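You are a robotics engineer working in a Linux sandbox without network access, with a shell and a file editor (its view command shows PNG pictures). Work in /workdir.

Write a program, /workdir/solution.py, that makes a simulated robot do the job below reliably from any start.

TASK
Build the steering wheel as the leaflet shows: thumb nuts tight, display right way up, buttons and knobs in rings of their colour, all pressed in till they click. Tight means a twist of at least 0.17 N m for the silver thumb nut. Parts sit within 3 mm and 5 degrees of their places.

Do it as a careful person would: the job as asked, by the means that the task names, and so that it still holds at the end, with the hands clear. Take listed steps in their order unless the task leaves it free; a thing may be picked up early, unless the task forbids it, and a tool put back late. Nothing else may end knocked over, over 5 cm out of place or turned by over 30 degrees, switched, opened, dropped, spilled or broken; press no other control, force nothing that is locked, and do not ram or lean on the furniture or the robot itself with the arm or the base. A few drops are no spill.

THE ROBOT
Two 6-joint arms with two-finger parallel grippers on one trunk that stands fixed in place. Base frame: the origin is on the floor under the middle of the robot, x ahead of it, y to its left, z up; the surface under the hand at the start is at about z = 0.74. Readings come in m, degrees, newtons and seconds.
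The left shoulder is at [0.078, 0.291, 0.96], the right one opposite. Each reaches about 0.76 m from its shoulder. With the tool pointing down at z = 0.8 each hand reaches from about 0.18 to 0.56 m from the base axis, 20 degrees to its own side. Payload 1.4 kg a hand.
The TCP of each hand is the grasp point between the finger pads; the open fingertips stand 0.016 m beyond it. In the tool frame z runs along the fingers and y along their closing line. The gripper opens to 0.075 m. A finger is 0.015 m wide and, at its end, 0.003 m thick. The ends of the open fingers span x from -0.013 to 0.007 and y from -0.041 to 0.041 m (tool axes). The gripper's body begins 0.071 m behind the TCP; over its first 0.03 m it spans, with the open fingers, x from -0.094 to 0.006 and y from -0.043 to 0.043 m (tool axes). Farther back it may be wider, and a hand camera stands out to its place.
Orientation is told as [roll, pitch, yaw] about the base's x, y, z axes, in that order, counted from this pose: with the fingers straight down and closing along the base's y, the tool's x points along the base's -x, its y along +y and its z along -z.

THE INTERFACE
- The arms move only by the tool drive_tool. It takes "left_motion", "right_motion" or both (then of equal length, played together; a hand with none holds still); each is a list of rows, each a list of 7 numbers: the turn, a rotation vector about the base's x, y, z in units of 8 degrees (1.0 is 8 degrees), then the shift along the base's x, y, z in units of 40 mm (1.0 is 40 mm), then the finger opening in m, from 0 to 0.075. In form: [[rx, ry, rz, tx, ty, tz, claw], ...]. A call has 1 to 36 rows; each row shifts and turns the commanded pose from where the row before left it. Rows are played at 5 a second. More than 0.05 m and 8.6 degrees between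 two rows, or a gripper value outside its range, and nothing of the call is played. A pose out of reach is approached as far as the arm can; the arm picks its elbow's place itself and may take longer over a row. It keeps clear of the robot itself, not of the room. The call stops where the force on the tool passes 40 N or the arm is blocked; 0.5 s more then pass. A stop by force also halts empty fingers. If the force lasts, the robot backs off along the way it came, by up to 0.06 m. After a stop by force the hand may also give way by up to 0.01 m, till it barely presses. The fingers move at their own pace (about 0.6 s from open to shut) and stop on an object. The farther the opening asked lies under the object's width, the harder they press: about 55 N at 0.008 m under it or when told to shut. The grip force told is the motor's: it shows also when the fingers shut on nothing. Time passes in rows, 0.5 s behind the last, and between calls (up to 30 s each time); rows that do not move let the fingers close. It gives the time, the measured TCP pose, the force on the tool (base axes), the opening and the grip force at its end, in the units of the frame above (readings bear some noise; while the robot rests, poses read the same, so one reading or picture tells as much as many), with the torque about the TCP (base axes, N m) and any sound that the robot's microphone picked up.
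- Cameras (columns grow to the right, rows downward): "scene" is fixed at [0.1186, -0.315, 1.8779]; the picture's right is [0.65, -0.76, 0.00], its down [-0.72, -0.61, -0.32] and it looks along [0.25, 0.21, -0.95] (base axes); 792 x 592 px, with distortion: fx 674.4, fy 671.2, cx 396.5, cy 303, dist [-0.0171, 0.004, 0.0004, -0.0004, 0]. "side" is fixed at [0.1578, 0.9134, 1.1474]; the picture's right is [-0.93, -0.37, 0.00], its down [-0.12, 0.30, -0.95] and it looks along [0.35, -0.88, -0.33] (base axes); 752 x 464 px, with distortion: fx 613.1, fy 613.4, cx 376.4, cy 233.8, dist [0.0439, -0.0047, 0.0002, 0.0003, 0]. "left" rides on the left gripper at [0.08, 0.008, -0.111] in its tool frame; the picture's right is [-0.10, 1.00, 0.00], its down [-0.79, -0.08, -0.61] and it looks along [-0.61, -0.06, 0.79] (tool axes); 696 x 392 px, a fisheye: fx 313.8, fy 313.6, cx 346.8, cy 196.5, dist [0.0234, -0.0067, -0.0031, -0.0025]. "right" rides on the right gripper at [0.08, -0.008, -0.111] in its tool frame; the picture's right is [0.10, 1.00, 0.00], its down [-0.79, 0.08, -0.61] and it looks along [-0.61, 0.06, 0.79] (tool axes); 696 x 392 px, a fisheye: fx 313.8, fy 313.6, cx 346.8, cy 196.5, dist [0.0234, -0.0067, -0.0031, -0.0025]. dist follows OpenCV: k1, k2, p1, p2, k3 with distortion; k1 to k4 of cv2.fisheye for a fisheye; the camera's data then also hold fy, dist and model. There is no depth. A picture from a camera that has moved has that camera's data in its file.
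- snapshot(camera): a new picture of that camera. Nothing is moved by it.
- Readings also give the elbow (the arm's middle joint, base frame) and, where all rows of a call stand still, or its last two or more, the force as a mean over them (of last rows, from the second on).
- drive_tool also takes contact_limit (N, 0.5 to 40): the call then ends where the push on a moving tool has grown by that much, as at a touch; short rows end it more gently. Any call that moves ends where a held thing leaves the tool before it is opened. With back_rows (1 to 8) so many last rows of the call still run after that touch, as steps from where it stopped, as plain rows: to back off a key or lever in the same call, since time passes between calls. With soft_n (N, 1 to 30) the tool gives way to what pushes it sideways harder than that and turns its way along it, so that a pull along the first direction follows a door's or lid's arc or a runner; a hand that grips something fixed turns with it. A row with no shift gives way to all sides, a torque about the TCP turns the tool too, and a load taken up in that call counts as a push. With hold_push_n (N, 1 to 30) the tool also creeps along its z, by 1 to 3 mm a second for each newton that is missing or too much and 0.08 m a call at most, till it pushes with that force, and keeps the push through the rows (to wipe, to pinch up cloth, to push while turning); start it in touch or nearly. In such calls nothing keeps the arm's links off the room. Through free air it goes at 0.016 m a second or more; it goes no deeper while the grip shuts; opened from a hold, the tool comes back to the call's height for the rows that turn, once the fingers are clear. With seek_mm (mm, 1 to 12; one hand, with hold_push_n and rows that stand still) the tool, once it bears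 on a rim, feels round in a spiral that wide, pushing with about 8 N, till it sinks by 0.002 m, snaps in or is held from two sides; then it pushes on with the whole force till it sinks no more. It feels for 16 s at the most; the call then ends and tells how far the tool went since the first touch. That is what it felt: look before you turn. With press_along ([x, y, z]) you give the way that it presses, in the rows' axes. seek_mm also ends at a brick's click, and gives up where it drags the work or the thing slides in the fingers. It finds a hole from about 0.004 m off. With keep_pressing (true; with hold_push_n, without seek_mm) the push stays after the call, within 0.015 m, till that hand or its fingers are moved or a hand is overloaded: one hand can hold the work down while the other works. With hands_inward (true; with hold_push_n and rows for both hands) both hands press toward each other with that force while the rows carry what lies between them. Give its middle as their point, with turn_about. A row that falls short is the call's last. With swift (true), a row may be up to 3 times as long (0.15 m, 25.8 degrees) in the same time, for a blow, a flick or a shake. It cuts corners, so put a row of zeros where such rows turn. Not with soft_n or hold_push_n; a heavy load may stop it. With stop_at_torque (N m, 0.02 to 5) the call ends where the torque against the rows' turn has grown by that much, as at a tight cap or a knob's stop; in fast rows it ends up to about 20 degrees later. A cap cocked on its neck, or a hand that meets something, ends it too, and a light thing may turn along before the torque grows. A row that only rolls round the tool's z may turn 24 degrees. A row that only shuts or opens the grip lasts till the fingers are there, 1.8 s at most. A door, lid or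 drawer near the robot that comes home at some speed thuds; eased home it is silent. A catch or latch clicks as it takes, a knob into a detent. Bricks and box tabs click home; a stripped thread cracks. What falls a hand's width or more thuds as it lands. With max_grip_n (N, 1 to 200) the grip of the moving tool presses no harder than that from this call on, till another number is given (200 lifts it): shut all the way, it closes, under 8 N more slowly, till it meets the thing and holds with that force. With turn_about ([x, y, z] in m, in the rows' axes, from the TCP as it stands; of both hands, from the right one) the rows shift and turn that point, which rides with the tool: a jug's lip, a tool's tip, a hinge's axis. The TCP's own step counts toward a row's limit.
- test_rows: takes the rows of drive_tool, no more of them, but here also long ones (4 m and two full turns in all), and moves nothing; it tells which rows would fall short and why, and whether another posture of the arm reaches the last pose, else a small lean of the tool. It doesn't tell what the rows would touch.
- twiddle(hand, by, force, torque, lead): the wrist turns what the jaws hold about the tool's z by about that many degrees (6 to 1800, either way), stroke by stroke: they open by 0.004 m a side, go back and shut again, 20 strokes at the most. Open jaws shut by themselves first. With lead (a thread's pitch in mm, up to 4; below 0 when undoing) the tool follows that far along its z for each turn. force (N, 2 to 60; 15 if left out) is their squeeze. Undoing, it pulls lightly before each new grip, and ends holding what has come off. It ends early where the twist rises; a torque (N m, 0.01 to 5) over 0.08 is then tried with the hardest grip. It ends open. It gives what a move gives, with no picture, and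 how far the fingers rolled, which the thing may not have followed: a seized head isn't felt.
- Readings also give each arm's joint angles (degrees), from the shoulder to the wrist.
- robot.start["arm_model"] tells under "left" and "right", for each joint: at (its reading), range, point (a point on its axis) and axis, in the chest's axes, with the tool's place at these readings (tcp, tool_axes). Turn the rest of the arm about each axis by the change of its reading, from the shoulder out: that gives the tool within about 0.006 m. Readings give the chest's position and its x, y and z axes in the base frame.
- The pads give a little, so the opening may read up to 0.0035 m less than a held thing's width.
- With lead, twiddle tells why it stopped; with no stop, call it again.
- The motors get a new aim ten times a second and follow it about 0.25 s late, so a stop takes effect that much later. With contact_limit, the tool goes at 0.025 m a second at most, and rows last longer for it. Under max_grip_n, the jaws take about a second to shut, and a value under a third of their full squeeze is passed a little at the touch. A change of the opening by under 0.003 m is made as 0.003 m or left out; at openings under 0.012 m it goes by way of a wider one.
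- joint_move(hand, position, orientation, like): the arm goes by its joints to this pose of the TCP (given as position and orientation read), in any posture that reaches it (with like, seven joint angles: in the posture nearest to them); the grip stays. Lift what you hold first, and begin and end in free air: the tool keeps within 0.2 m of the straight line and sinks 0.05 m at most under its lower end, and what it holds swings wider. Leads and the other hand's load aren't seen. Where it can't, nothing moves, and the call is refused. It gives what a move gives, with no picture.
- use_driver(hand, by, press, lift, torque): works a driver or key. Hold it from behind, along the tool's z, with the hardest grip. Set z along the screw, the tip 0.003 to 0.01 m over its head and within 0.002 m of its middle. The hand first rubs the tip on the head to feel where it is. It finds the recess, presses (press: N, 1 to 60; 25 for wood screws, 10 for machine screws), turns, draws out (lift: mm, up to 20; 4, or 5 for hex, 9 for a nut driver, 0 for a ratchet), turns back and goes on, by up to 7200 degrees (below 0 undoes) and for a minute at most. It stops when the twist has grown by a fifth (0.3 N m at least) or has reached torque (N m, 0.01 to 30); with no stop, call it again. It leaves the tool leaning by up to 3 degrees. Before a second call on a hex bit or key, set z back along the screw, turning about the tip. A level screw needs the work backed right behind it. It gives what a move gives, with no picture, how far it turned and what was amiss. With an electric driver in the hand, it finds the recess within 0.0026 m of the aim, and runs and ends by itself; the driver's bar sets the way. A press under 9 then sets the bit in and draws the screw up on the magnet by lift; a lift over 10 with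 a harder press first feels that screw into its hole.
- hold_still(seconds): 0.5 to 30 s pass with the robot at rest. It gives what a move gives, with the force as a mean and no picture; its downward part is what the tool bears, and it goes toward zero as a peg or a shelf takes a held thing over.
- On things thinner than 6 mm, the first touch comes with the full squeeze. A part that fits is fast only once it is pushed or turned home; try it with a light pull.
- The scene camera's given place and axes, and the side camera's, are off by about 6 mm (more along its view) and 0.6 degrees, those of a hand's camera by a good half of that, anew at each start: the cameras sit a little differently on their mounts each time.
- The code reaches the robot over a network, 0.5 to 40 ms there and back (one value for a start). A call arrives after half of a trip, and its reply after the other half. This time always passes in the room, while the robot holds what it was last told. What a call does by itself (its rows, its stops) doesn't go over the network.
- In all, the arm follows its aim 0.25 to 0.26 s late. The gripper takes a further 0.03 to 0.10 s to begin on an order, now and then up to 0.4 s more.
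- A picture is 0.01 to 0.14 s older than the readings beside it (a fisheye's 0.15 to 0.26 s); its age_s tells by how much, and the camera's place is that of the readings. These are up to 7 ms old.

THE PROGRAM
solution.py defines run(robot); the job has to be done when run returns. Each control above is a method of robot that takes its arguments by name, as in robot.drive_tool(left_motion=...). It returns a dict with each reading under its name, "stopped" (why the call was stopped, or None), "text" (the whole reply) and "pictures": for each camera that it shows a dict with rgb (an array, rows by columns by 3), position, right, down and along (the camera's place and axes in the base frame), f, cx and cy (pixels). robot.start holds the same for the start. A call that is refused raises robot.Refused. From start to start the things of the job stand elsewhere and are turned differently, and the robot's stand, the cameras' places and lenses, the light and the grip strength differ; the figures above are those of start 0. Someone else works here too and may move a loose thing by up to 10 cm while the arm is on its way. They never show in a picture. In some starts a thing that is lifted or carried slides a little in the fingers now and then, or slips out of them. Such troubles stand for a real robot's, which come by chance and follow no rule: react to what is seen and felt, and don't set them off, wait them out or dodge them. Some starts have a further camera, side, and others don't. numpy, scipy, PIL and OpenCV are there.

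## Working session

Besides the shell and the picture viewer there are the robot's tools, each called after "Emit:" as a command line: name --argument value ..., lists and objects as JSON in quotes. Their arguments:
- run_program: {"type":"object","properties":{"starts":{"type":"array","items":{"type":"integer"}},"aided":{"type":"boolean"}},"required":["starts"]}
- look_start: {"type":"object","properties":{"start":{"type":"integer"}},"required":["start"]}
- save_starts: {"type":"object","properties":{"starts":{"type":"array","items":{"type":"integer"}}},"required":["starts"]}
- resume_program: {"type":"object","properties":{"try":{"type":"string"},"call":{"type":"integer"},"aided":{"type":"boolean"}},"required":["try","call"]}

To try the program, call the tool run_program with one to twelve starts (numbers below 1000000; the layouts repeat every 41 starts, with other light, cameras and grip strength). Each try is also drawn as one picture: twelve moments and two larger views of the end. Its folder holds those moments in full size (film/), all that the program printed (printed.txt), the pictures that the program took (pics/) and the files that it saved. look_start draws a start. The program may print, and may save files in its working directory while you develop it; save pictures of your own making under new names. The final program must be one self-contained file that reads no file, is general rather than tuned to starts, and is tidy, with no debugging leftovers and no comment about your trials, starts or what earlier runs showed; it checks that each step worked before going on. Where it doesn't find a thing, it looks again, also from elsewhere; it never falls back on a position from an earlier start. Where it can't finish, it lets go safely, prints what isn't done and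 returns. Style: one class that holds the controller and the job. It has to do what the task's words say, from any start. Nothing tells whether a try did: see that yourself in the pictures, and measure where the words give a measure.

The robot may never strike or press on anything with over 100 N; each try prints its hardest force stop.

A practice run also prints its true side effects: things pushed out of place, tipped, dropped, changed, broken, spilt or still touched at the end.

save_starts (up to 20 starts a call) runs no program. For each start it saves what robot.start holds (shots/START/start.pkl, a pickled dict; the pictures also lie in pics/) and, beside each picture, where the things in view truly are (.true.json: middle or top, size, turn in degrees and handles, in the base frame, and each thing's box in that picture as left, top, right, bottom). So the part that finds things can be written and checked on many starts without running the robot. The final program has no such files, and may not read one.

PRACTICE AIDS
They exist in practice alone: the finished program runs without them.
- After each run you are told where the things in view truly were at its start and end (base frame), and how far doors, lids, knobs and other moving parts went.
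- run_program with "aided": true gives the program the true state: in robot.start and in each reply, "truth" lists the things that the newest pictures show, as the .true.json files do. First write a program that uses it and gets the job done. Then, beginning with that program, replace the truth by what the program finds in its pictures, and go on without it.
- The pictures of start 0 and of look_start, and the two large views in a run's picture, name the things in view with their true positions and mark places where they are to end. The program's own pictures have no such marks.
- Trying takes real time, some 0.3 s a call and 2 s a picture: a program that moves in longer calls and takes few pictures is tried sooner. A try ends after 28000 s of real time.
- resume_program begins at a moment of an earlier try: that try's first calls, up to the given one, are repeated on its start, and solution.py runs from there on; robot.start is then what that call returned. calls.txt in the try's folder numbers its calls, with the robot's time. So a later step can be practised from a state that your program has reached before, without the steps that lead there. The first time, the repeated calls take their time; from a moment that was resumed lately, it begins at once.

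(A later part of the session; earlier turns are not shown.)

```bash
cd /workdir && cat src/p7_core.py
```

```text
# ---------------------------------------------------------------- the controller and the job

PLAY, PLAY_MEMORY, BACKLASH = math.radians(0.35), math.radians(60), math.radians(0.12)
DETOUR = 0.7
TOUR = ((-51, 0.27, -40), (-45, 0.36, 0), (-35, 0.58, 0), (0, 0.55, 0), (30, 0.4, 0), (-8, 0.38, 0), (10, 0.19, 70))  # angle, reach, yaw
OFFSETS, STAND = np.diag(np.radians([0.5, 0.5, 0.5, 4, 1.7, 2]) ** 2), spread_of(2.5, 2.5, 2.5, 0, 0, 0)
FIT_NOISE = spread_of(0.25, 0.25, 0.25, 0.12, 0.12, 0.12)
SLIDE = spread_of(4, 0.7, 4, 2, 9, 3)


def lever(point, origin):
    """Turns a step about origin into the same step about point."""
    matrix = np.eye(6)
    matrix[:3, 3:] = np.cross(np.eye(3), point - origin).T
    return matrix


def upright(T):
    U, _, V = np.linalg.svd(T[:3, :3])
    return pose(T[:3, 3], U @ V)


def eased(length):
    """The shares of a way of this length after each row; no row goes farther than 1, and the first and last go less."""
    count = 1
    while True:
        speeds = np.minimum(np.minimum(np.arange(1, count + 1) / 2.0, np.arange(count, 0, -1) / 4.0), 1.0)
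        if speeds.sum() >= length:
            return np.cumsum(speeds) / speeds.sum()
        count += 1


def row_length(step):
    return max(np.linalg.norm(step[:3]) / 0.04, math.degrees(np.linalg.norm(step[3:])) / 8, 1e-6)


class Trouble(Exception):
    """A step did not come off."""


class WheelBuilder:
    """Keeps one Kalman filter over the arms' errors, the cameras' mounts and the things' poses, and does the job."""

    def __init__(self, robot):
        self.robot, self.reading = robot, robot.start
        self.fixtures, self.parts = make_fixtures(), make_parts()
        self.things = {item["name"]: item for item in self.fixtures + self.parts}
        self.known, self.seated, self.done, self.efforts, self.blocks = set(), {}, [], [], []
        self.parked, self.calibrated, self.brought, self.clicked, self.overturned, self.misfits, self.lost = (set() for _ in range(7))
        self.bare = np.zeros(GRID.shape[:2], bool)
        self.failed_holds, self.tried_places = ({name: [] for name in self.things} for _ in range(2))
        self.false_places, self.patience = [], {part["name"]: 20 for part in self.parts}
        self.held, self.random = None, np.random.default_rng(0)
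        self.opening = {hand: min(max(self.reading[hand + "_grip_width"], 0.0), WIDE_OPEN) for hand in HANDS}
        self.value, self.carrier, self.slot, self.spread = {}, {}, {}, np.zeros((0, 0))
        self.told_mount, self.angles, self.aim = {}, {}, {}
        for hand in HANDS:
            told = told_tool(self.reading, hand)
            self.angles[hand], self.aim[hand] = arm_angles(hand, told), told
            self.told_mount[hand] = inverse(told) @ upright(told_camera(self.reading["pictures"][hand]))
            self.believe(hand + " offset", np.radians([0, 0, 0.6, 0, 0, 0]), OFFSETS)
            self.believe(hand + " stand", np.r_[-1.5 * MM * UP, 0, 0, 0], STAND)
            self.believe(hand + " play", np.zeros(6), np.eye(6) * PLAY ** 2)
            self.believe(hand + " camera", self.told_mount[hand], spread_of(3.5, 2.5, 4, 0.3, 0.3, 0.3), hand)
            self.believe(hand + " fingers", np.eye(4), spread_of(0.1, 0.1, 0.1, 0.05, 0.05, 0.05), hand)

    # ------------------------------------------------------------ what is believed

    def believe(self, name, value, spread, carrier=None, anchor=None):
        """Starts afresh on six unknowns: joint errors, or a pose in the room or in the carrier's tool frame.
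        A pose with an anchor is known against that one."""
        if name not in self.slot:
            self.slot[name] = slice(len(self.spread), len(self.spread) + 6)
            self.spread = np.pad(self.spread, (0, 6))
        rows = self.sensitivity(anchor, value[:3, 3]) if anchor else np.zeros((6, len(self.spread)))
        slot, shared = self.slot[name], rows @ self.spread
        self.spread[slot, :], self.spread[:, slot] = shared, shared.T
        self.spread[slot, slot] = shared @ rows.T + spread
        self.value[name], self.carrier[name] = value, carrier

    def loosen(self, name, spread):
        self.spread[self.slot[name], self.slot[name]] += spread

    def joint_error(self, hand):
        return self.value[hand + " offset"] + self.value[hand + " play"]

    def stand(self, hand):
        """How far an arm is shifted: its joints' offsets turn the tool, but leave it in place amid its reach."""
        read, true = arm_pose(hand, MIDDLE_ANGLES + np.outer((0, 1), self.value[hand + " offset"]))[0][:, :3, 3]
        return self.value[hand + " stand"][:3] + read - true

    def true_arm(self, hand, angles):
        return arm_pose(hand, angles + self.joint_error(hand), self.stand(hand))

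    def read_angles(self, hand, poses):
        """What the joints read when the tool truly is at these poses."""
        return arm_angles(hand, poses, self.stand(hand)) - self.joint_error(hand)

    def tool(self, hand):
        return self.true_arm(hand, self.angles[hand])[0]

    def base(self):
        """The thing that the seats are measured from."""
        return "wheel plate" if "wheel plate" in self.seated else "jig"

    def seat_of(self, part):
        return self.value[self.base()] @ inverse(self.things[self.base()].get("seat", np.eye(4))) @ part["seat"]

    def where(self, name):
        if name in self.seated:
            return self.seat_of(self.things[name])
        carrier = self.carrier[name]
        return self.value[name] if carrier is None else self.tool(carrier) @ self.value[name]

    def resting(self, part):
        """Where a part is, also a loose nut that only looks the right way up; a round part that lies is taken to have its x downward."""
        T = self.where(part["name"]) @ (NUT_OVERTURNED if part["name"] in self.overturned - self.misfits else np.eye(4))
        return T @ spin("z", heading(-T[2, :2]) * lies(part, T))

    def centre(self, item):
        return carry(self.where(item["name"]), middle_of(item))

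    def sensitivity(self, name, point):
        """How all the unknowns move a point that rides on this pose."""
        rows, carrier = np.zeros((6, len(self.spread))), self.carrier[name]
        frame = np.eye(3)
        if carrier is not None:
            tool, axes = self.true_arm(carrier, self.angles[carrier])
            middle, middle_axes = self.true_arm(carrier, MIDDLE_ANGLES)
            rows[:, self.slot[carrier + " offset"]] = rows[:, self.slot[carrier + " play"]] = joint_effects(axes, point)
            rows[:3, self.slot[carrier + " offset"]] -= joint_effects(middle_axes, middle[:3, 3])[:3]
            rows[:3, self.slot[carrier + " stand"]] = np.eye(3, 6)
            frame = tool[:3, :3]
        rows[:, self.slot[name]] = lever(point, self.where(name)[:3, 3]) @ np.kron(np.eye(2), frame)
        return rows

    def take_reading(self, reply):
        self.reading, heard = reply, str(reply.get("heard"))
        for hand in HANDS:
            self.follow(hand, told_tool(reply, hand))
        if "pop" in heard:
            self.clicked -= self.under_the_fingers()
        elif "snap" in heard or "click" in heard:
            self.clicked |= self.under_the_fingers()

    def under_the_fingers(self):
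        """The part that a sound came from: a snap is one going home, and a pop one coming loose again."""
        pads = np.array([carry(self.tool(hand), PAD) for hand in HANDS])
        gaps = {part["name"]: np.linalg.norm(carry(self.seat_of(part), corners_of(part["shape"]))[:, None] - pads, axis=2).min()
                for part in self.parts if part["kind"] in CLICKING and part["name"] in self.brought}
        return {name for name, gap in gaps.items() if gap == min(gaps.values()) < 0.04}

    def follow(self, hand, told):
        """The arm is now read at this pose; the farther it went, the less is known of the play in its joints."""
        angles = arm_angles(hand, told)
        moved = np.maximum(abs(angles - self.angles[hand]) - math.radians(0.1), 0.0)
        kept, slot = math.exp(-np.linalg.norm(moved) / PLAY_MEMORY), self.slot[hand + " play"]
        self.value[hand + " play"] = self.value[hand + " play"] * kept
        self.spread[slot, :] *= kept
        self.spread[:, slot] *= kept
        self.loosen(hand + " play", np.diag((1 - kept ** 2) * PLAY ** 2 + np.minimum(moved, BACKLASH) ** 2))
        self.angles[hand] = angles

    # ------------------------------------------------------------ measuring in pictures

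    def settle(self, seconds):
        self.take_reading(self.robot.hold_still(seconds=seconds))

    def snap(self, camera):
        if camera in HANDS and self.angles[camera][2] < math.radians(-35):
            self.settle(0.7)
        picture = self.robot.snapshot(camera=camera)["pictures"][camera]
        if camera in HANDS:
            self.follow(camera, upright(told_camera(picture)) @ inverse(self.told_mount[camera]))
        elif camera + " camera" not in self.value:
            self.believe(camera + " camera", upright(told_camera(picture)), spread_of(7, 7, 10, 0.6, 0.6, 0.6))
        return {**make_view(picture, self.where(camera + " camera"), self.own_solids(camera)), "name": camera}

    def own_solids(self, camera):
        """The parts of the robot that may stand in a camera's way."""
        solids = list(SHELF)
        for hand in HANDS:
            tool, axes = self.true_arm(hand, self.angles[hand])
            solids += moved_shape(tool, gripper_solids(self.reading[hand + "_grip_width"]))
            if hand != camera:
                solids += link_solids(axes) + moved_shape(tool, [prism(rectangle(-94, 103, -45, 45), -190, -90)])
        return solids

    def things_screens(self, but=None):
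        return [planes for name in sorted(self.known - {but}) for planes in screens_of(self.things[name]["shape"], self.where(name))]

    def screens(self, view, but=None):
        """The planes of the solids that may hide a thing from a view's camera."""
        own = [] if but == view["name"] + " fingers" else self.own_solids(view["name"])
        return [body["planes"] for body in own] + self.things_screens(but)

    def relation(self, view, name):
        """How the unknowns move a thing against a view's camera, and the covariance of that."""
        point = self.where(name)[:3, 3]
        rows = self.sensitivity(name, point) - self.sensitivity(view["name"] + " camera", point)
        return rows, rows @ self.spread @ rows.T + spread_of(0.05, 0.05, 0.05, 0.02, 0.02, 0.02)

    def measure(self, view, name, shape=None, tries=0):
        """Fits a thing's edges to a view within what is known of it, beginning there and at so many random poses around."""
        T, view["camera"] = self.where(name), self.where(view["name"] + " camera")
        (rows, doubt), screens = self.relation(view, name), self.screens(view, name)
        distance = np.linalg.norm(T[:3, 3] - view["camera"][:3, 3])
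        reach = int(np.clip(2.5 * math.sqrt(np.trace(doubt[:3, :3])) * view["picture"]["f"] / distance, 5, 26))
        starts = [nudge(T, step) for step in [np.zeros(6), *self.random.multivariate_normal(np.zeros(6), doubt, tries)]]
        fits = [fit_shape(view, shape or self.things[name]["shape"], T, doubt, screens, reach, start) for start in starts]
        most = max(fit["count"] for fit in fits)
        for fit in fits:
            step, whole = step_between(T, fit["pose"]), min(fit["count"] / (0.85 * most), 1.0) if fit["count"] >= 20 else 0.0
            fit.update(rows=rows, doubt=doubt, step=step, merit=fit["share"] * whole - 0.004 * step @ np.linalg.solve(doubt, step))
        return max(fits, key=lambda fit: fit["merit"])

    def accept(self, fit):
        """Lets a fit correct all that is believed."""
        rows, doubt, information = fit["rows"], fit["doubt"], fit["information"]
        tempered = np.linalg.solve(np.eye(6) + information @ FIT_NOISE, information)
        surprise = np.linalg.solve(np.eye(6) + information @ FIT_NOISE, (inverse(doubt) + information) @ fit["step"])
        damping, gain = inverse(np.eye(6) + tempered @ doubt), self.spread @ rows.T
        change = gain @ damping @ surprise
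        self.spread = self.spread - gain @ damping @ tempered @ gain.T
        self.spread = (self.spread + self.spread.T) / 2
        for name, slot in self.slot.items():
            value = self.value[name]
            self.value[name] = value + change[slot] if value.ndim == 1 else nudge(value, change[slot])

    def observe(self, view, name, slack=np.zeros((6, 6)), least=0.45, shape=None):
        """Measures a thing and, if enough of its edges are found, believes the result. It may have moved by the slack."""
        fit = self.measure(view, name, shape)
        if fit["merit"] < 0.85 and fit["count"]:
            self.loosen(name, slack)
            wider = self.measure(view, name, shape, 12)
            small = name in self.things and is_round(self.things[name]) and self.carrier[name]
            if wider["merit"] > max(fit["merit"] + (0.2 if small else 0.08), least):
                fit = wider
            else:
                self.loosen(name, -slack)
        if fit["merit"] > least:
            self.accept(fit)
        return fit["merit"] > least

    def see(self, hand, name):
        """Measures a thing with a hand's camera; if it does not show, once more when the arm has come to rest."""
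        if self.observe(self.snap(hand), name):
            return True
        self.settle(1.0)
        self.loosen(hand + " play", np.eye(6) * PLAY ** 2)
        return self.observe(self.snap(hand), name, least=0.6)

    # ------------------------------------------------------------ finding things

    def tops(self, part):
        """The level tops that a part may lie on: those of loose plates only if it has gone astray."""
        names = [name for name in sorted(self.known - {part["name"]})
                 if name in self.seated or "seat" not in self.things[name] or part["name"] in self.lost]
        return [(self.where(name), self.things[name]["top"]) for name in names if "top" in self.things[name] and self.where(name)[2, 2] > 0.99]

    def decoys(self, look):
        """Solids on which something else looks like this: the leaflet's pictures, and rings like a nut or an overturned button."""
        shapes = {"leaflet": self.things["leaflet"]["shape"], "wheel plate": RING_DISCS * look.get("like_a_ring", False)}
        return [planes for name in sorted(self.known & set(shapes)) for planes in screens_of(shapes[name], self.where(name))]

    def sockets(self, item):
        """Where a part may stand in holes: on a board, or at its seat once it has been brought there."""
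        return [self.where(board["name"]) @ T for board in self.fixtures if board["name"] in self.known
                for kind, T in board.get("sockets", ()) if kind == item.get("kind")] + (
            [self.seat_of(item) @ shift(z=item["proud"] / 2)] if item["name"] in self.brought else [])

    def candidates(self, view, item, near=None):
        """The poses that a thing may have in a view, each with a score for its colours and its edges."""
        view["camera"] = self.where(view["name"] + " camera")
        screens, found = self.screens(view, item["name"]), []
        tops = self.tops(item) if "seat" in item else ()
        for look, sockets in [(item, self.sockets(item))] + ([(item["second look"], ())] if "second look" in item else []):
            for option in sightings(view, look, tops, sockets, near, self.decoys(look)):
                rivals = sum(other["rest"] == option["rest"] and other["item"] is look for other in found)
                if (len(found) < 10 or rivals < 3) and not is_hidden(option, screens):
                    found.append(with_edges(option, screens, 10 if near else 6))
        found.sort(key=lambda option: -option["score"])
        if item["name"] in self.lost and not is_round(item) and found and found[0]["share"] < 0.75:
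            starts = found[:4] + [{**found[0], "pose": self.where(item["name"])}] * bool(near)
            found += [with_edges(leaning(option, self.random), screens, 10 if near else 6) for option in starts]
        return found

    def discount(self, sighting):
        """Below 1 where things were seen before that were not there, or could not be taken."""
        holds = [hold[:3, 3] for _, hold in self.failed_holds[sighting["item"]["name"]]]
        return np.prod([factor for places, factor in ((self.false_places, 0.7), (holds, 0.8))
                        for place in places if np.linalg.norm(centre_of(sighting) - place) < 0.035])

    def credit(self, sighting, overview):
        """A sighting's score, less if it is partly covered or not to be trusted, or if the view from above speaks against it."""
        view, item = sighting["view"], sighting["item"]
        shown = seen_at(view, view["open"], carry(sighting["pose"], item["halo"])).mean() if "core" in item else 1.0
        credit = sighting["score"] * (0.4 + 0.6 * shown) * self.discount(sighting)
        if item["name"] in self.lost and view is not overview:
            points, colour, _ = item["paint"][0]
            points, near = carry(sighting["pose"], points), cv2.dilate(colours_of(overview)[colour], np.ones((9, 9)))
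            covered = np.any([hidden(overview["camera"][:3, 3], points, planes, 2 * MM) for planes in self.things_screens()], axis=0)
            credit *= 1 - 0.6 * (seen_at(overview, overview["open"] * (1 - near), points) * ~covered).mean()
        return credit

    def spot(self, view, overview, items, earlier):
        """Looks for these things in a view, the large ones first, and believes the best of these sightings and the earlier ones."""
        self.known -= {item["name"] for item in items}
        chosen = {}
        for _, group in itertools.groupby(items, lambda item: (item.get("kind") is None, item.get("kind") == "plate")):
            options, taken = [], []
            for item in group:
                kept = [{**earlier[item["name"]], "pose": self.where(item["name"])}] if item["name"] in earlier else []
                if not kept or kept[0]["credit"] < item["clear"]:
                    options += [{**option, "credit": self.credit(option, overview)} for option in self.candidates(view, item) if option["score"] > 0.4]
                options += kept
            for option in sorted(options, key=lambda option: -option["credit"]):
                name, apart = option["item"]["name"], all(np.linalg.norm(centre_of(option) - place) > 0.028 for place in taken)
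                if name not in chosen and apart and not is_hidden(option, self.things_screens()):
                    if option["view"] is view:
                        self.note(view, option)
                    self.known.add(name)
                    chosen[name] = option
                    taken.append(centre_of(option))
        return chosen

    def forget(self, part, place):
        """The part is not at this place, where it was seen."""
        self.known.discard(part["name"])
        self.lost.add(part["name"])
        self.false_places.append(place)

    def note(self, view, sighting):
        name, leans = sighting["item"]["name"], sighting["rest"] == LEANING
        tilt = 9 if leans or lies(sighting["item"], sighting["pose"]) else 0.2
        if sighting["item"].get("kind") == "nut" and name in self.value and sighting["pose"][:3, 2] @ self.where(name)[:3, 2] < -0.7:
            self.overturned ^= {name}
        self.believe(name, sighting["pose"], spread_of(25, 25, 8 if leans else 0.4, tilt, tilt, 9))
        self.known.add(name)
        rows, doubt = self.relation(view, name)
        firm = sighting["information"] + inverse(spread_of(3, 3, 3, 30, 30, 30))
        self.accept({"rows": rows, "doubt": doubt, "information": firm, "step": np.zeros(6)})

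    def look_at(self, hand, target, yaw=0.0, pitch=10.0, distance=0.2):
        """A view of a point from the hand's camera, taken as nearly from this way and distance as the arm can."""
        yaws, pitches, distances = combinations(range(-120, 121, 15), range(-20, 61, 10), distance * np.array([1, 1.2, 1.5, 2]))
        leans = tool_pose((0, 0, 0), heading(target - shoulder_of(hand)) + yaws, pitches)
        cameras = leans @ self.value[hand + " camera"]
        poses = pose(target - unit(cameras[:, :3, 2] - 0.25 * cameras[:, :3, 1]) * distances[:, None] - cameras[:, :3, 3]) @ leans
        ease = self.ease(hand, shift(z=-0.02) @ poses, WIDE_OPEN, self.obstacles())
        eyes, solids = (poses @ self.value[hand + " camera"])[:, :3, 3], self.things_screens()
        covered = sum(hidden(target, eyes, planes, margin) for planes in solids for margin in (0.0, 0.02))
        covered += 3 * is_behind_shelf(eyes, target)
        cost = 3.0 * covered + ((yaws - yaw) / 40) ** 2 + ((pitches - pitch) / 35) ** 2 + ((distances - distance) / 0.08) ** 2
        cost += 100 * np.maximum(0.5 - ease, 0)
        self.opening[hand] = WIDE_OPEN
        if ease[cost.argmin()] > 0:
            self.travel(hand, poses[cost.argmin()])
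        return self.snap(hand)

    def take_turn(self, hand):
        """Makes room for this hand and, the first time, learns its errors from several views of the work."""
        self.park(other(hand))
        if hand not in self.calibrated and "jig" in self.known:
            for yaw, pitch, distance in ((0, 0, 0.3), (45, 20, 0.24), (80, -10, 0.28), (0, 35, 0.22), (-45, 20, 0.24), (-80, -10, 0.26)):
                view = self.look_at(hand, carry(self.where("jig"), (0, -0.025, 0.03)), yaw, pitch, distance)
                self.observe(view, hand + " fingers", least=0.3, shape=finger_edges(self.reading[hand + "_grip_width"]))
                if self.observe(view, self.base()):
                    self.calibrated.add(hand)

    def distrust(self, hand):
        """Has this hand learn its errors anew."""
        self.calibrated.discard(hand)
        self.loosen(hand + " offset", 0.2 * OFFSETS)
        self.loosen(hand + " stand", STAND)

    def views_of_the_bench(self):
        """Views that show the whole bench between them: from above with the arms aside, then under the wheel and all round."""
        for hand in HANDS:
            self.park(hand)
        yield self.snap("scene")
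        for hand, ahead in itertools.product(HANDS, (0.065, -0.02) * ("wheel plate" in self.seated)):
            self.take_turn(hand)
            yield self.look_at(hand, carry(self.where("jig"), (-0.1 * side_of(hand), ahead, 0)), -70 * side_of(hand), 25, 0.22)
        for hand, (angle, reach, yaw) in itertools.product(HANDS, TOUR):
            self.take_turn(hand)
            target = shoulder_of(hand) * (1, 1, 0) + carry(spin("z", angle * side_of(hand)), (reach, 0, TABLE))
            yield self.look_at(hand, target, yaw * side_of(hand), 0, 0.33)
            if angle == 0:
                yield self.snap("scene")

    def search(self, items):
        """Looks all over the bench until each of these things has shown clearly."""
        self.known -= {item["name"] for item in items}
        best, overview = {}, None
        for view in self.views_of_the_bench():
            overview = view if view["name"] == "scene" else overview
            best = self.spot(view, overview, items, best)
            if view is overview:
                bench = (seen_at(view, colours_of(view)["bench"], GRID) > 0.5).astype(np.uint8)
                self.bare |= cv2.morphologyEx(bench, cv2.MORPH_CLOSE, np.ones((25, 25))) > 0
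            if all(item["name"] in best and best[item["name"]]["credit"] >= item["clear"] for item in items):
                return

    def keep_track(self, view, item):
        """Measures a thing that parts stand in; a loose board that does not show where it was may have been moved."""
        if not self.observe(view, item["name"], least=0.6) and "sockets" in item:
            T = self.where(item["name"])
            options = [option for option in self.candidates(view, item, (T[:3, 3], 0.1)) if option["pose"][:3, 0] @ T[:3, 0] > 0.5]
            best = max(options, key=lambda option: option["score"], default=None)
            if best and best["score"] > item["clear"] and best["share"] > 0.7:
                self.note(view, best)

    def inspect(self, hand, part):
        """Looks closely at a part until two views agree on it, and at what is around it."""
        name, target = part["name"], self.centre(part)
        distance = 0.19 + np.linalg.norm(corners_of(part["shape"]), axis=1).max()
        polls = [[{"pose": self.where(name), "score": 0.15}]]
        self.known.discard(name)

        def votes(option):
            return [max((other["score"] for other in poll if alike(part, other["pose"], option["pose"])), default=0.0) for poll in polls]

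        for yaw in (40, -40, 0, 80):
            view = self.look_at(hand, target, yaw, 10, distance)
            for item in self.fixtures[1:3] + [self.things[self.base()]]:
                if item["name"] in self.known and np.linalg.norm(self.centre(item) - target) < 0.2:
                    self.keep_track(view, item)
            polls.append([{**option, "score": option["score"] * self.discount(option)} for option in self.candidates(view, part, (target, 0.13))
                          if option["share"] >= 0.45 * (part["kind"] in CLICKING)])
            best = max(polls[-1], key=lambda option: sum(votes(option)) + option["score"] / 10, default={"score": 0.0})
            if best["score"] > 0.4:
                if not (name in self.known and alike(part, best["pose"], self.where(name)) and self.observe(view, name)):
                    self.note(view, best)
                target = self.centre(part)
                rival = max((sum(votes(option)) for option in polls[-1] if option["rest"] != best["rest"]
                             and not alike(part, option["pose"], best["pose"])), default=0.0)
                if sum(vote > 0.4 for vote in votes(best)) > 1 and (name not in self.lost or rival < sum(votes(best)) - 0.25):
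                    break
        if name not in self.known:
            self.forget(part, target)
            raise Trouble(f"the {name} is not where it was")
        if (self.failed_holds[name] or name in self.lost) and not is_round(part):
            self.observe(view, name, spread_of(3, 3, 4, 12, 12, 5), least=0.7)
        for item in self.parts:
            if item["name"] in self.known - {name, *self.seated} and np.linalg.norm(self.centre(item) - target) < 0.07:
                self.observe(view, item["name"], least=0.6)
```

```bash
cd /workdir && dev/L 035 86 100 200 190 | head -130; ls runs/035_start86 | head -30
```

```text
[100] see l spacer ok 0.68/0.70 n261 [-0. 0.8 -0.5 0.8 -0.7 -3.8] sd [1.5 1. 1.5 1.6 2.9 1.5] | true [663 67 772] y117 t0 bel-true [1.2 4.3 1.8] y118 t1
[100] plan_load -> sqTrue w61.8 place [454 126 740 180 0] tool [463 130 760 49 40 -1]
[100] lay_down 
[101] d l n17 t213 [463 127 794 49 39 -1] e95 F [-0.2 1.2 -0.1] tz -0.02 w61.8 g50 
[102] see l spacer ok 0.71/0.72 n258 [0.6 1.1 -0.3 -0.1 -0.4 -0.1] sd [0.4 0.6 0.3 0.2 0.2 0.3] | true [455 132 783] y180 t0 bel-true [-1.2 0.1 -1.2] y-180 t0
[103] d l n8 t216 [463 127 775 49 40 -1] e96 {'contact_limit': 15} F [-0.3 0.6 -0.1] tz -0.03 w61.8 g50 
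[104] d l n8 t218 [462 127 761 49 40 -1] e97 {'hold_push_n': 3} F [-0.4 0.2 0.1] tz -0.02 w61.8 g50 
[105] d l n6 t220 [463 128 759 49 40 -1] e97 {'hold_push_n': 3} F [-1.6 -0.2 3.4] tz 0.06 w61.8 g51 
[106] d l n6 t221 [463 128 759 49 40 -1] e97 {'hold_push_n': 3} F [-1.8 0. 3.5] tz 0.03 w61.8 g49 
[106] release 
[107] d l n1 t222 [464 128 759 49 40 -1] e97 F [-1.2 0.9 1.5] tz 0.01 w72.9 g0 
[108] d l n6 t224 [464 128 794 49 40 -1] e95 F [0.3 0.1 -1.8] tz -0.03 w72.9 g0 
[108] ==== spacer t224
[108] plan -> right cost 0.68 tool [445 134 759 -8 44 0] rel pitch 44 w55.8 seat
[109] d l n21 t229 [170 562 972 71 8 0] e101 F [1. -0.1 -1.2] tz 0.05 w72.9 g0 
[110] d r n30 t236 [459 64 834 91 30 0] e58 F [-1.4 -0.5 0.6] tz -0.05 w75.0 g0 
[111] see r rack ok 1.00 n150 [2.3 0.9 -0.7 0.4 -0.2 0.2] sd [4. 3.8 3.2 0.6 0.7 0.7] 
[111] spot r spacer 0.70 p0.72 e0.95 r0 [456 127 740 180 0] | true [456 133 747] y180 t0 bel-true [0.4 1.5 0.] y180 t0
[112] d r n16 t240 [394 123 831 3 30 0] e57 F [0.4 0.1 -0.3] tz 0.03 w75.0 g0 
[113] see r rack ok 0.99 n220 [-0.5 -1.3 2.2 -0. 0.2 -0.2] sd [3.1 4. 3.1 0.7 0.5 0.6] 
[113] see r jig ok 0.90 n165 [-0.8 -0.2 0.5 0.2 -0. -0.2] sd [0.7 1.3 1.2 0.2 0.3 0.3] 
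[113] see r spacer ok 0.99 n164 [-0.6 0.2 0.4 0.1 -0.2 0.2] sd [0.8 0.9 0.6 0.2 0.2 0.5] | true [456 133 747] y180 t0 bel-true [0. 1.3 0.1] y-180 t0
[113] see r thumb nut 3 ok 0.95 n79 [-0.1 -1.3 0.3 0. -0. 0.6] sd [1. 0.9 0.5 0.2 0.2 8.5] | true [443 62 746] y126 t0 bel-true [0.5 1.6 0.5] y-150 t0
[113] plan -> right cost 0.72 tool [447 135 759 -8 44 0] rel pitch 44 w55.8 seat
[114] d r n1 t242 [396 126 830 3 30 0] e56 F [-0.5 -1.4 0.3] tz 0.02 w69.0 g0 
[115] d r n6 t244 [446 135 803 -7 44 0] e46 F [-0.8 -3.2 0.] tz 0.0 w69.0 g0 
[117] see r spacer ok 1.00 n233 [-0.8 2.5 3.6 0.2 -0.3 0.2] sd [2.8 3.1 3.4 0.5 0.4 0.4] | true [456 133 747] y180 t0 bel-true [-0.1 1.4 0.1] y-180 t0
[118] d r n7 t247 [447 135 782 -8 44 0] e47 {'contact_limit': 15} F [-0.6 -2.9 1.] tz 0.0 w69.0 g0 
[120] see r spacer ok 0.92 n243 [0. -0.1 0.3 -0. -0.1 -0.1] sd [1.6 1.9 2.5 0.4 0.3 0.3] | true [456 133 747] y180 t0 bel-true [-0.1 1.4 0.1] y-180 t0
[121] d r n6 t250 [447 136 770 -8 44 0] e48 {'contact_limit': 15} F [0.4 -0.8 1.] tz 0.03 w69.0 g0 
[122] d r n6 t252 [447 135 758 -8 44 0] e48 {'contact_limit': 15} F [-1. -3.6 -0.1] tz 0.01 w69.0 g0 
[123] d r n1 t254 [448 136 759 -8 44 0] e48 F [-1.5 -2.1 0.9] tz 0.02 w54.9 g50 
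[124] d r n6 t255 [446 136 786 -8 44 0] e46 F [0.5 0.3 -2.9] tz 0.04 w54.9 g49 
[126] see r spacer ok 0.86 n235 [0.2 -0.5 -0.2 -0.1 0.2 -3.5] sd [1.5 1. 1.5 1.5 3. 1.5] | true [454 133 772] y176 t1 bel-true [0.4 2.2 2.8] y177 t1
[126] plan_load -> sqTrue w54.9 seat
[127] d r n22 t259 [455 132 904 -7 45 1] e32 F [0.6 1.3 0.4] tz -0.04 w0.0 g29 row 5: the held thing left the tool 
[127] TROUBLE in drive the spacer slipped out of the fingers
[127] recover 
[128] d r n6 t261 [454 131 944 -6 47 4] e33 F [0.2 -0.1 -1.] tz -0.02 w0.0 g28 
[128] ==== spacer t261
[128] search ['spacer']
[129] d r n31 t267 [172 -562 972 -71 8 0] e103 F [0.4 -0.8 0.9] tz -0.04 w0.0 g28 
[131] d l n27 t275 [239 141 932 -95 0 0] e116 F [0.6 0.4 -0.8] tz 0.01 w72.9 g0 
[132] spot l spacer 0.42 p0.54 e0.55 r0 [780 -44 740 -145 0] | true [381 175 767] y-89 t90 bel-true [394.8 -212.9 -20.] y-145 t0
[133] d l n11 t279 [284 85 930 -46 1 0] e96 F [-1.1 1.2 -0.3] tz -0.04 w72.9 g0 
[135] d l n8 t283 [446 38 902 -35 19 0] e76 F [-1.2 0.2 0.7] tz -0.04 w72.9 g0 
[137] d l n12 t287 [529 308 921 0 11 1] e52 F [-2.6 0.3 -1.] tz -0.04 w72.9 g0 
[140] spot s spacer 0.55 p0.78 e0.41 r-2 [440 554 794 165 92] | true [381 175 767] y-89 t90 bel-true [52.1 373.7 32.5] y165 t92
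[141] d l n11 t294 [359 480 926 30 0 1] e83 F [2.2 0.8 0.8] tz 0.03 w72.9 g0 
[143] d l n10 t298 [387 261 929 -8 0 0] e90 F [1.5 -0.6 0.2] tz -0.03 w72.9 g0 
[145] d l n16 t304 [237 281 931 84 0 0] e132 F [0.8 -0.7 -0.1] tz -0.01 w72.9 g0 
[147] d l n12 t309 [170 558 970 71 8 0] e102 F [-0.2 -1.5 -0.6] tz 0.04 w72.9 g0 
[148] d r n27 t315 [242 -144 930 95 0 1] e115 F [1.2 0. -0.4] tz -0.01 w75.0 g0 
[150] d r n11 t320 [280 -88 930 46 1 0] e96 F [-2.3 -1.3 -0.8] tz 0.0 w75.0 g0 
[152] d r n8 t324 [442 -42 900 35 19 0] e78 F [-2.4 -1.4 -0.9] tz 0.0 w75.0 g0 
[154] d r n12 t329 [527 -309 919 0 11 0] e57 F [-3.2 0. -1.2] tz -0.03 w75.0 g0 
[156] spot s spacer 0.57 p0.73 e0.55 r-2 [800 -261 788 -2 91] | true [381 175 767] y-89 t90 bel-true [413. -428.6 25.9] y-2 t91
[157] d r n11 t335 [354 -480 928 -30 -1 -1] e87 F [1. -1.2 0.9] tz 0.01 w75.0 g0 
[159] d r n10 t339 [384 -262 929 8 0 0] e92 F [1.6 0. 0.7] tz 0.02 w75.0 g0 
[161] d r n16 t345 [234 -279 928 -84 0 0] e134 F [2.1 0.9 0.1] tz 0.0 w75.0 g0 
[162] search -> ['missing']
[162] plan -> None
[163] d r n19 t350 [720 -279 839 18 50 1] e53 F [1.8 -0.1 1.1] tz -0.02 w75.0 g0 
[165] spot r spacer 0.42 p0.58 e0.45 r-2 [703 -267 780 64 16] | true [381 175 767] y-89 t90 bel-true [330.1 -444.7 19.1] y64 t16
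[166] d r n9 t356 [649 -255 868 -11 30 0] e44 F [0.5 0.3 -0.6] tz -0.02 w75.0 g0 
[168] see r tray ok 1.01 n41 [2.2 2. -0.3 -0.2 -0.1 0.9] sd [4.1 4.2 4. 0.5 0.7 0.7] 
[168] spot r spacer 0.40 p0.81 e0.00 r-2 [692 -219 793 59 35] | true [381 175 767] y-89 t90 bel-true [319.9 -398.6 27.6] y59 t35
[169] d r n6 t360 [640 -233 881 6 30 0] e46 F [2.6 -0.2 0.] tz -0.03 w75.0 g0 
[171] see r tray ok 1.01 n35 [0.2 1. -0. -0. 0. 0.2] sd [2.9 2.8 3. 0.4 0.6 0.5] 
[172] d r n10 t366 [636 -315 894 51 40 -1] e46 F [0.1 -0.6 0.2] tz -0.02 w75.0 g0 
[174] see r tray ok 1.00 n49 [-0.2 -1.7 -3.4 -0.2 0.2 -0.] sd [3.9 3.9 3.7 0.4 0.7 0.6] 
[174] spot r spacer 0.58 p0.82 e0.42 r-2 [616 -318 868 53 40] | true [381 175 767] y-89 t90 bel-true [243.4 -499.4 102.5] y53 t40
[174] see r spacer NO 0.39/0.32 n293 [-2. -2. 1.8 0.3 -0. 0.2] sd [1. 1.5 0.9 0.9 0.2 1.] | true [381 175 767] y-89 t90 bel-true [243.4 -499.4 102.5] y53 t40
[174] plan -> None
[174] drag 
[174] plan_drag -> right tool [622 -321 917 -15 30 10] move [-70. 0. 0.] from [616 -318 868 53 40] to [546 -318 868 53 40]
[175] d r n1 t374 [636 -312 898 52 41 -1] e45 F [-2.5 0.4 -0.3] tz -0.04 w0.0 g39 
[176] d r n14 t378 [618 -327 958 -14 30 10] e48 F [-1.6 -0.1 -1.5] tz 0.03 w0.0 g38 
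[178] see r spacer NO 0.09/0.10 n199 [1.8 -4.1 3.5 -0.1 -0.5 -0.3] sd [3. 4.2 4.3 1. 0.7 1.2] | true [381 175 767] y-89 t90 bel-true [243.4 -499.4 102.5] y53 t40
[181] see r spacer NO 0.10/0.10 n199 [2.2 -4. 3.4 -0.2 -0.6 -0.4] sd [4.1 5.6 5.8 1.1 0.9 1.3] | true [381 175 767] y-89 t90 bel-true [243.4 -499.4 102.5] y53 t40
[181] TROUBLE in approach the spacer does not show under the fingers
[181] recover 
[182] d r n6 t384 [619 -333 1002 -14 32 10] e36 F [-3.5 0.9 -1.7] tz -0.01 w0.0 g39 
[182] ==== spacer t384
[182] plan -> None
[183] d r n10 t387 [570 -352 951 27 29 0] e60 F [2.8 -0.8 0.4] tz -0.03 w75.0 g0 
[184] see r tray ok 1.01 n86 [-0. -2.1 -2.7 -0.4 0.2 0.4] sd [4.8 4.7 4.4 0.5 0.7 0.6] 
[185] d r n12 t390 [570 -289 954 -31 29 0] e61 F [-0.5 -0.4 -1.] tz -0.02 w75.0 g0 
[186] see r tray ok 0.95 n78 [0.9 0.3 0.2 0.1 -0.2 -0.2] sd [4.4 4.2 4. 0.4 0.7 0.6] 
[187] d r n8 t393 [562 -323 955 -3 30 0] e72 F [1.9 0.1 1.2] tz 0.0 w75.0 g0 
[188] see r tray ok 1.01 n69 [0.4 -1.1 -2.9 -0.1 0.2 0.2] sd [3.9 3.7 3.6 0.4 0.6 0.5] 
[189] d r n10 t396 [576 -374 948 43 40 0] e66 F [-2.2 0.9 -0.6] tz -0.03 w75.0 g0 
[190] see r tray ok 1.01 n67 [-2.8 -0. -3.3 -0.1 0.5 0.1] sd [4. 4.2 3.8 0.4 0.7 0.5] 
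[190] TROUBLE in inspect the spacer is not where it was
[190] recover 
[191] d r n6 t398 [577 -376 991 43 41 -1] e55 F [-2.4 0.5 -1.3] tz -0.04 w75.0 g0 
[191] ==== spacer t398
[191] search ['spacer']
[192] d r n20 t402 [172 -560 969 -69 9 1] e104 F [0. -1.1 0.1] tz 0.02 w75.0 g0 
[193] spot s spacer 0.59 p0.76 e0.55 r-2 [804 -261 788 -1 91] | true [381 175 767] y-89 t90 bel-true [416.2 -428.2 25.] y-1 t91
[194] d l n27 t410 [240 141 930 -96 1 -1] e116 F [0.3 -1.1 -0.4] tz -0.03 w72.9 g0 
[196] d l n11 t414 [285 85 930 -46 1 0] e96 F [-1.7 1.3 -1.] tz -0.01 w72.9 g0 
[198] d l n8 t418 [444 38 901 -35 19 0] e77 F [-1.7 1.3 0.8] tz -0.05 w72.9 g0 
[200] d l n12 t422 [531 307 920 0 11 0] e52 F [-2.5 0.2 -0.8] tz 0.01 w72.9 g0 
c0003.pkl
c0048.pkl
c0082.pkl
c0108.pkl
c0128.pkl
c0182.pkl
c0191.pkl
c0235.pkl
c0285.pkl
c0303.pkl
c0321.pkl
c0338.pkl
c0348.pkl
calls.txt
film
film.png
log.txt
o0003.jpg
o0005.jpg
o0007.jpg
o0010.jpg
o0012.jpg
o0014.jpg
o0016.jpg
o0018.jpg
o0020.jpg
o0022.jpg
o0025.jpg
o0027.jpg
o0030.jpg
```

```bash
cd /workdir && dev/M 035 86 130 132 134 136 142 144 cols=2 w=790 raw=1; cat src/p6_find.py
```

```text
# ---------------------------------------------------------------- finding things by their colours
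# A tint is the logarithm of brightness, of red over green and of green over blue, less those of the bench.

TINT_AXES = np.array([[1 / 3, 1, 0], [1 / 3, -1, 1], [1 / 3, 0, -1]], np.float32)
TINTS = {"bench": ((-0.1, 0, 0), (0.35, 0.04, 0.06)), "wood": ((-0.2, 0.17, 0.22), (0.3, 0.07, 0.1)),
         "white": ((0.12, -0.075, -0.17), (0.3, 0.05, 0.07)), "grey": ((-0.6, -0.14, -0.28), (0.3, 0.08, 0.12)),
         "black": ((-1.1, -0.07, -0.19), (0.3, 0.08, 0.12)), "screen": ((0, -0.2, -0.06), (0.35, 0.06, 0.09)),
         "red": ((-0.75, 0.95, -0.08), (0.35, 0.25, 0.15)), "yellow": ((-0.5, 0.14, 0.88), (0.35, 0.1, 0.25)),
         "green": ((-0.68, -0.69, 0.33), (0.35, 0.25, 0.2)),
         "orange": ((-0.53, 0.51, 0.44), (0.35, 0.14, 0.18)), "blue": ((-0.57, -0.45, -0.73), (0.35, 0.16, 0.2)),
         "purple": ((-0.59, 0.38, -0.95), (0.35, 0.18, 0.28))}
IN_SOCKET, LEANING, SOCKET_ODDS = -1, -2, 1.25
GRID_STEP = 3 * MM
GRID = np.stack(np.meshgrid(np.arange(-0.05, 0.95, GRID_STEP), np.arange(-0.9, 0.7, GRID_STEP), [TABLE]), -1)[:, :, 0]


def seen_at(view, image, points):
    """What an image of the view holds at these points of the room."""
    return sample(image, to_pixels(view["picture"], carry(inverse(view["camera"]), points)))


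def tints_of(view):
    tints = np.log(view["image"] + 0.03) @ TINT_AXES
    points = GRID[40:-60:4, 70:-60:4]
    samples = seen_at(view, tints, points).reshape(-1, 3)
    areas = seen_at(view, view["open"], points).ravel() / np.linalg.norm(points.reshape(-1, 3) - view["camera"][:3, 3], axis=1) ** 3
    bench = np.array([-0.55, 0.13, 0.3])
    for width in (2.0, 1.5, 1.0, 0.7, 0.5, 0.5):
        weights = areas * np.exp(-0.5 * (((samples - bench) / (width * np.array([0.3, 0.04, 0.06]))) ** 2).sum(1)) + 1e-30
        bench = weights @ samples / weights.sum()
    return tints - bench.astype(np.float32)


def colours_of(view):
    """For each colour, an image of how surely each pixel shows it."""
    if "colours" not in view:
        tints = tints_of(view)
        likeness = {name: np.exp(-0.5 * (((tints - mean) / width) ** 2).sum(2)) for name, (mean, width) in TINTS.items()}
        total = sum(likeness.values()) + 0.01
        maps = {name: (view["open"] * image / total).astype(np.float32) for name, image in likeness.items()}
        maps["dark"] = np.clip(-2.5 * tints[..., 0] - 0.6, 0, 1) * (maps["grey"] + maps["black"] + maps["bench"] + maps["white"])
        maps["paper"] = maps["white"] + maps["grey"] / 2
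        maps["rubber"] = maps["grey"] + maps["black"]
        maps["slate"] = maps["rubber"] * np.clip((cv2.GaussianBlur(tints[..., 0], (0, 0), 1.0) + 0.88) / 0.15, 0, 1)
        golden = np.clip((cv2.GaussianBlur(tints[..., 1], (0, 0), 1.0) - 0.09) / 0.06, 0, 1) / 2
        maps["gold"], maps["yellow"] = maps["yellow"] * (0.5 + golden), maps["yellow"] * (1 - golden)
        view["colours"] = maps
    return view["colours"]


def paint_score(view, item, poses, floors, grounds):
    """How well a view shows a thing's colours at these poses, on floors of these heights and colours."""
    def project(points, frames=poses):
        points = carry(frames, points)
        return to_pixels(view["picture"], carry(inverse(view["camera"]), points)), points[..., 2] > floors[:, None]

    colours, matching, seen, whole = colours_of(view), 0.0, 1e-6, 1e-6
    for points, colour, weight in item["paint"]:
        pixels, showing = project(points)
        weights = showing * weight / len(points)
        matching += (sample(colours[colour], pixels) * weights).sum(1)
        seen, whole = seen + (sample(view["open"], pixels) * weights).sum(1), whole + weights.sum(1)
    pixels, _ = project(item["halo"], facing(item, poses, view["camera"][:3, 3]))
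    around, ground = sample(view["open"], pixels).sum(1) + 1e-6, sample(colours["bench"], pixels).sum(1)
    for colour in set(grounds) - {"bench"}:
        ground += sample(colours[colour], pixels).sum(1) * (grounds == colour)
    spill = sample(colours[item["paint"][0][1]], pixels).sum(1) / around
    in_sight = np.minimum(np.minimum(seen / whole, around / pixels.shape[1]) / 0.55, 1.0)
    return (matching / seen - spill) * np.minimum(0.5 + ground / around, 1.0) * in_sight ** 0.7


def pins_shown(view, item, T):
    """How plainly a long part's dark pins show where they would at this pose, from 0 to 1."""
    points = np.array([(side * item["pins"], 0, z) for side in (1, -1) for z in (-1.5, -3.5, -5.5, -7.5)]) * MM
    pin, *beside = np.log(seen_at(view, view["image"], carry(T @ shift(np.array([0, -8, 8]) * MM), points)).mean(-1) + 0.03)
    shows = ~hidden(carry(inverse(T), view["camera"][:3, 3]), points, item["shape"][0]["planes"], 0.0)
    return np.clip(((np.minimum(*beside) - pin) * shows).reshape(2, -1).max(1).min() / 0.25, 0, 1)


def stem_shown(view, item, T, ground):
    """From -1 to 1, whether a knob's stem shows where it would at this pose: before its cap, or dark on a light ground."""
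    eye, points, cap = carry(inverse(T), view["camera"][:3, 3]), ball(2.2, 0) * (1, 1, 1.4) - 4 * MM * UP, item["shape"][0]["planes"]
    colour, dark = (seen_at(view, colours_of(view)[name], carry(T, points)) for name in (item["paint"][0][1], "dark"))
    signs = np.where(hidden(eye, 2 * points - eye, cap, 0.0), 1 - 2 * colour, (dark - 0.4) * (ground in ("bench", "wood")))
    return (signs * ~hidden(eye, points, cap, 0.0)).mean()


def bench_top(view):
    """The cells of the grid that lie well within the bench's outline in a view of all of it."""
    bench = cv2.morphologyEx((seen_at(view, colours_of(view)["bench"], GRID) > 0.5).astype(np.uint8), cv2.MORPH_OPEN, np.ones((5, 5)))
    top = cv2.fillConvexPoly(np.zeros_like(bench), cv2.convexHull(np.argwhere(bench)[:, ::-1].astype(np.int32)), 1) if bench.any() else bench
    return cv2.erode(top, np.ones((9, 9)))


def in_line_with(view, points, decoys):
    """Whether the lines of sight through these points meet one of the decoys on their way down to the bench."""
    eye = view["camera"][:3, 3]
    ends = eye + (points - eye) * np.clip((TABLE + 0.012 - eye[2]) / (points[:, 2:] - eye[2]), 1.0, 3.0)
    return np.any([hidden(eye, ends, planes, 0.0) for planes in decoys] + [np.zeros(len(points), bool)], axis=0)


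def blobs(view, item, size, near, decoys):
    """The places a little over the bench behind which a patch of the thing's colour and size shows."""
    points, cells = GRID + 0.012 * UP, size / GRID_STEP
    flat = seen_at(view, colours_of(view)[item["paint"][0][1]], points)
    flat = cv2.morphologyEx(flat, cv2.MORPH_TOPHAT, np.ones((int(1.8 * cells) | 1,) * 2))
    strength = cv2.GaussianBlur(flat, (0, 0), 0.35 * cells) - cv2.GaussianBlur(flat, (0, 0), 0.9 * cells)
    peaks = (strength >= cv2.dilate(strength, np.ones((int(cells) | 1,) * 2))) & (strength > 0.04)
    if near is not None:
        peaks &= np.linalg.norm(points[..., :2] - near[0][:2], axis=2) < near[1] + size
    if view["name"] == "scene":
        strength *= np.maximum(bench_top(view), 0.0 if "seat" in item else 0.4)
    places = points[peaks & (strength > 0)][np.argsort(-strength[peaks & (strength > 0)])]
    return places[~in_line_with(view, places, decoys)][:12]


def top_under(point, tops):
    """The height and the colour of what lies under a point."""
    found = [(T[2, 3] + height * MM, colour) for T, (outline, height, colour) in tops
             if cv2.pointPolygonTest(outline.astype(np.float32), tuple(carry(inverse(T), point)[:2] / MM), False) >= 0]
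    return max(found, default=(TABLE, "bench"))


def centre_of(sighting):
    return carry(sighting["pose"], middle_of(sighting["item"]))


def is_hidden(sighting, screens):
    """Whether what was sighted would be behind one of these solids, or stand in one as only a nut on its stud does."""
    if sighting["rest"] == IN_SOCKET and sighting["item"]["kind"] == "nut":
        return False
    eye, centre = sighting["view"]["camera"][:3, 3], centre_of(sighting)
    points = np.array([np.r_[centre, 1], np.r_[centre[:2], sighting["floor"] + 4 * MM, 1]])
    return any(hidden(eye, centre[None], planes, 0.0)[0] or (planes @ points.T).max(0).min() < 1.5 * MM for planes in screens)


def first_guesses(view, item, places, tops):
    """A thing in all its rests and turns on the lines of sight to these places: pose, floor, its colour, and rest."""
    eye, guesses = view["camera"][:3, 3], []
    for place, (rest, resting) in itertools.product(places, enumerate(item["rests"])):
        centre = carry(resting, middle_of(item))
        yaws = (heading(eye - place),) if is_round(item) and abs(resting[2, 2]) > 0.99 else ANY_TURN
        for floor in {TABLE, *(T[2, 3] + top[1] * MM for T, top in tops)}:
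            point = eye + (place - eye) * (floor + centre[2] - eye[2]) / (place[2] - eye[2])
            height, ground = top_under(point, tops)
            if height == floor and ground in item.get("seen_on", (ground,)):
                guesses += [(shift(*point[:2], floor) @ spin("z", yaw) @ shift(*-centre[:2]) @ resting,
                             floor, item.get("ground", ground), rest) for yaw in yaws]
    return guesses


def sightings(view, item, tops=(), sockets=(), near=None, decoys=()):
    """The likeliest poses of a thing in a view, best first: it rests on the bench or on a top, or stands in a socket."""
    middle, size = middle_of(item), np.linalg.norm(item["halo"] - item["halo"].mean(0), axis=1).mean()
    guesses = first_guesses(view, item, blobs(view, item, size, near, decoys), tops)
    guesses += [(T, T[2, 3], top_under(T[:3, 3], tops)[1], IN_SOCKET) for T in sockets]
    if not guesses:
        return []
    poses, floors, grounds, rests = (np.array(column) for column in zip(*guesses))
    axes = np.concatenate([np.zeros((1, 3)), np.eye(3), -np.eye(3)])
    rounds = [(np.array(list(itertools.product(np.linspace(-0.7, 0.7, 5 if size > 0.06 else 0), np.linspace(-0.7, 0.7, 5), [0]))
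                        + [(0, 0, 0)]), 0.1)]
    rounds += [(axes * stride, min(0.04 / stride, 0.7)) for stride in np.geomspace(0.25, 0.02, 16)]
    for (moves, alike), keep in zip(rounds, np.geomspace(240, 30, len(rounds)).astype(int)):
        tried = np.repeat(poses[:, None], len(moves), axis=1)
        pivots, free = poses[:, :3, :3] @ middle, (rests != IN_SOCKET) | (moves.max() < 0.06)
        across = unit((poses[:, :3, 1] - poses[:, :3, 2] / 100) * (1, 1, 0))
        for index, (x, y, yaw) in enumerate(moves):
            twist = turn(UP * yaw)
            tried[free, index, :3, :3] = twist @ poses[free, :3, :3]
            tried[free, index, :3, 3] += (pivots - pivots @ twist.T + size * (x * np.cross(across, UP) + y * across))[free]
        scores = paint_score(view, item, tried.reshape(-1, 4, 4), floors.repeat(len(moves)), grounds.repeat(len(moves)))
        scores = scores.reshape(len(poses), -1) * np.array(item["odds"] + [SOCKET_ODDS])[rests, None]
        order = np.argsort(-scores.max(1))[:2 * keep]
        poses, scores = tried[order, scores.argmax(1)[order]], scores.max(1)[order]
        floors, grounds, rests = floors[order], grounds[order], rests[order]
        centres = poses[:, :3, :3] @ middle + poses[:, :3, 3]
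        same = (np.linalg.norm(centres[:, None] - centres, axis=2) < size / 3) & (rests[:, None] == rests)
        same &= np.einsum("aij,bij->ab", poses[:, :3, :3], poses[:, :3, :3]) > 1 + 2 * math.cos(alike)
        order = np.flatnonzero(~np.tril(same, -1).any(1))[:keep]
        poses, scores, floors, grounds, rests = poses[order], scores[order], floors[order], grounds[order], rests[order]
    scores *= (rests == IN_SOCKET) | ~in_line_with(view, carry(poses, [middle])[:, 0], decoys * ("seat" in item))
    return [{"item": item, "view": view, "pose": T, "paint": score, "rest": rest, "floor": floor, "ground": ground}
            for T, score, rest, floor, ground in zip(poses, scores, rests, floors, grounds) if score > 0.25]


def leaning(sighting, random):
    """The same sighting as the colours show it best if the thing leans on something."""
    view, item, poses = sighting["view"], sighting["item"], sighting["pose"][None]
    corners, floors, grounds = corners_of(item["shape"]), np.full(300, sighting["floor"]), np.full(300, sighting["ground"])
    strides = np.r_[np.linalg.norm(corners, axis=1).max() * np.array([0.12, 0.12, 0]), 0.25, 0.25, 0.15]
    for scale in np.geomspace(1, 0.06, 18):
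        poses = np.array([nudge(T, random.normal(0, scale, 6) * strides) for T in np.resize(poses, (300, 4, 4))])
        rays = poses[:, :3, 3] - view["camera"][:3, 3]
        rises = np.maximum(floors - lowest(poses, corners), random.normal(0, 0.015 * scale, 300))
        poses[:, :3, 3] += rays * (rises / rays[:, 2])[:, None]
        scores = paint_score(view, item, poses, floors, grounds)
        poses = poses[np.argsort(-scores)[:20]]
    return {**sighting, "pose": poses[0], "paint": 0.9 * scores.max(), "rest": LEANING}


def with_edges(sighting, screens, reach):
    """A sighting whose pose is fitted to the edges, with a score for its colours and those."""
    view, item, tilt = sighting["view"], sighting["item"], 4 if sighting["rest"] == LEANING else 0.1
    fit = fit_shape(view, item["shape"], sighting["pose"], spread_of(3, 3, tilt, tilt, tilt, 4), screens, reach)
    edges = 0.5 + 0.5 * min(fit["share"], 1.0)
    if is_long(item):
        edges *= edges * (1 + 0.35 * pins_shown(view, item, fit["pose"]))
    elif item.get("kind") == "knob":
        edges *= 1 + 0.5 * stem_shown(view, item, fit["pose"], sighting["ground"])
    if is_round(item) and sighting["ground"] == "black" and sighting["rest"] != IN_SOCKET:
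        edges *= min(edges, 1.0)
    return {**sighting, **fit, "score": sighting["paint"] * edges}
```

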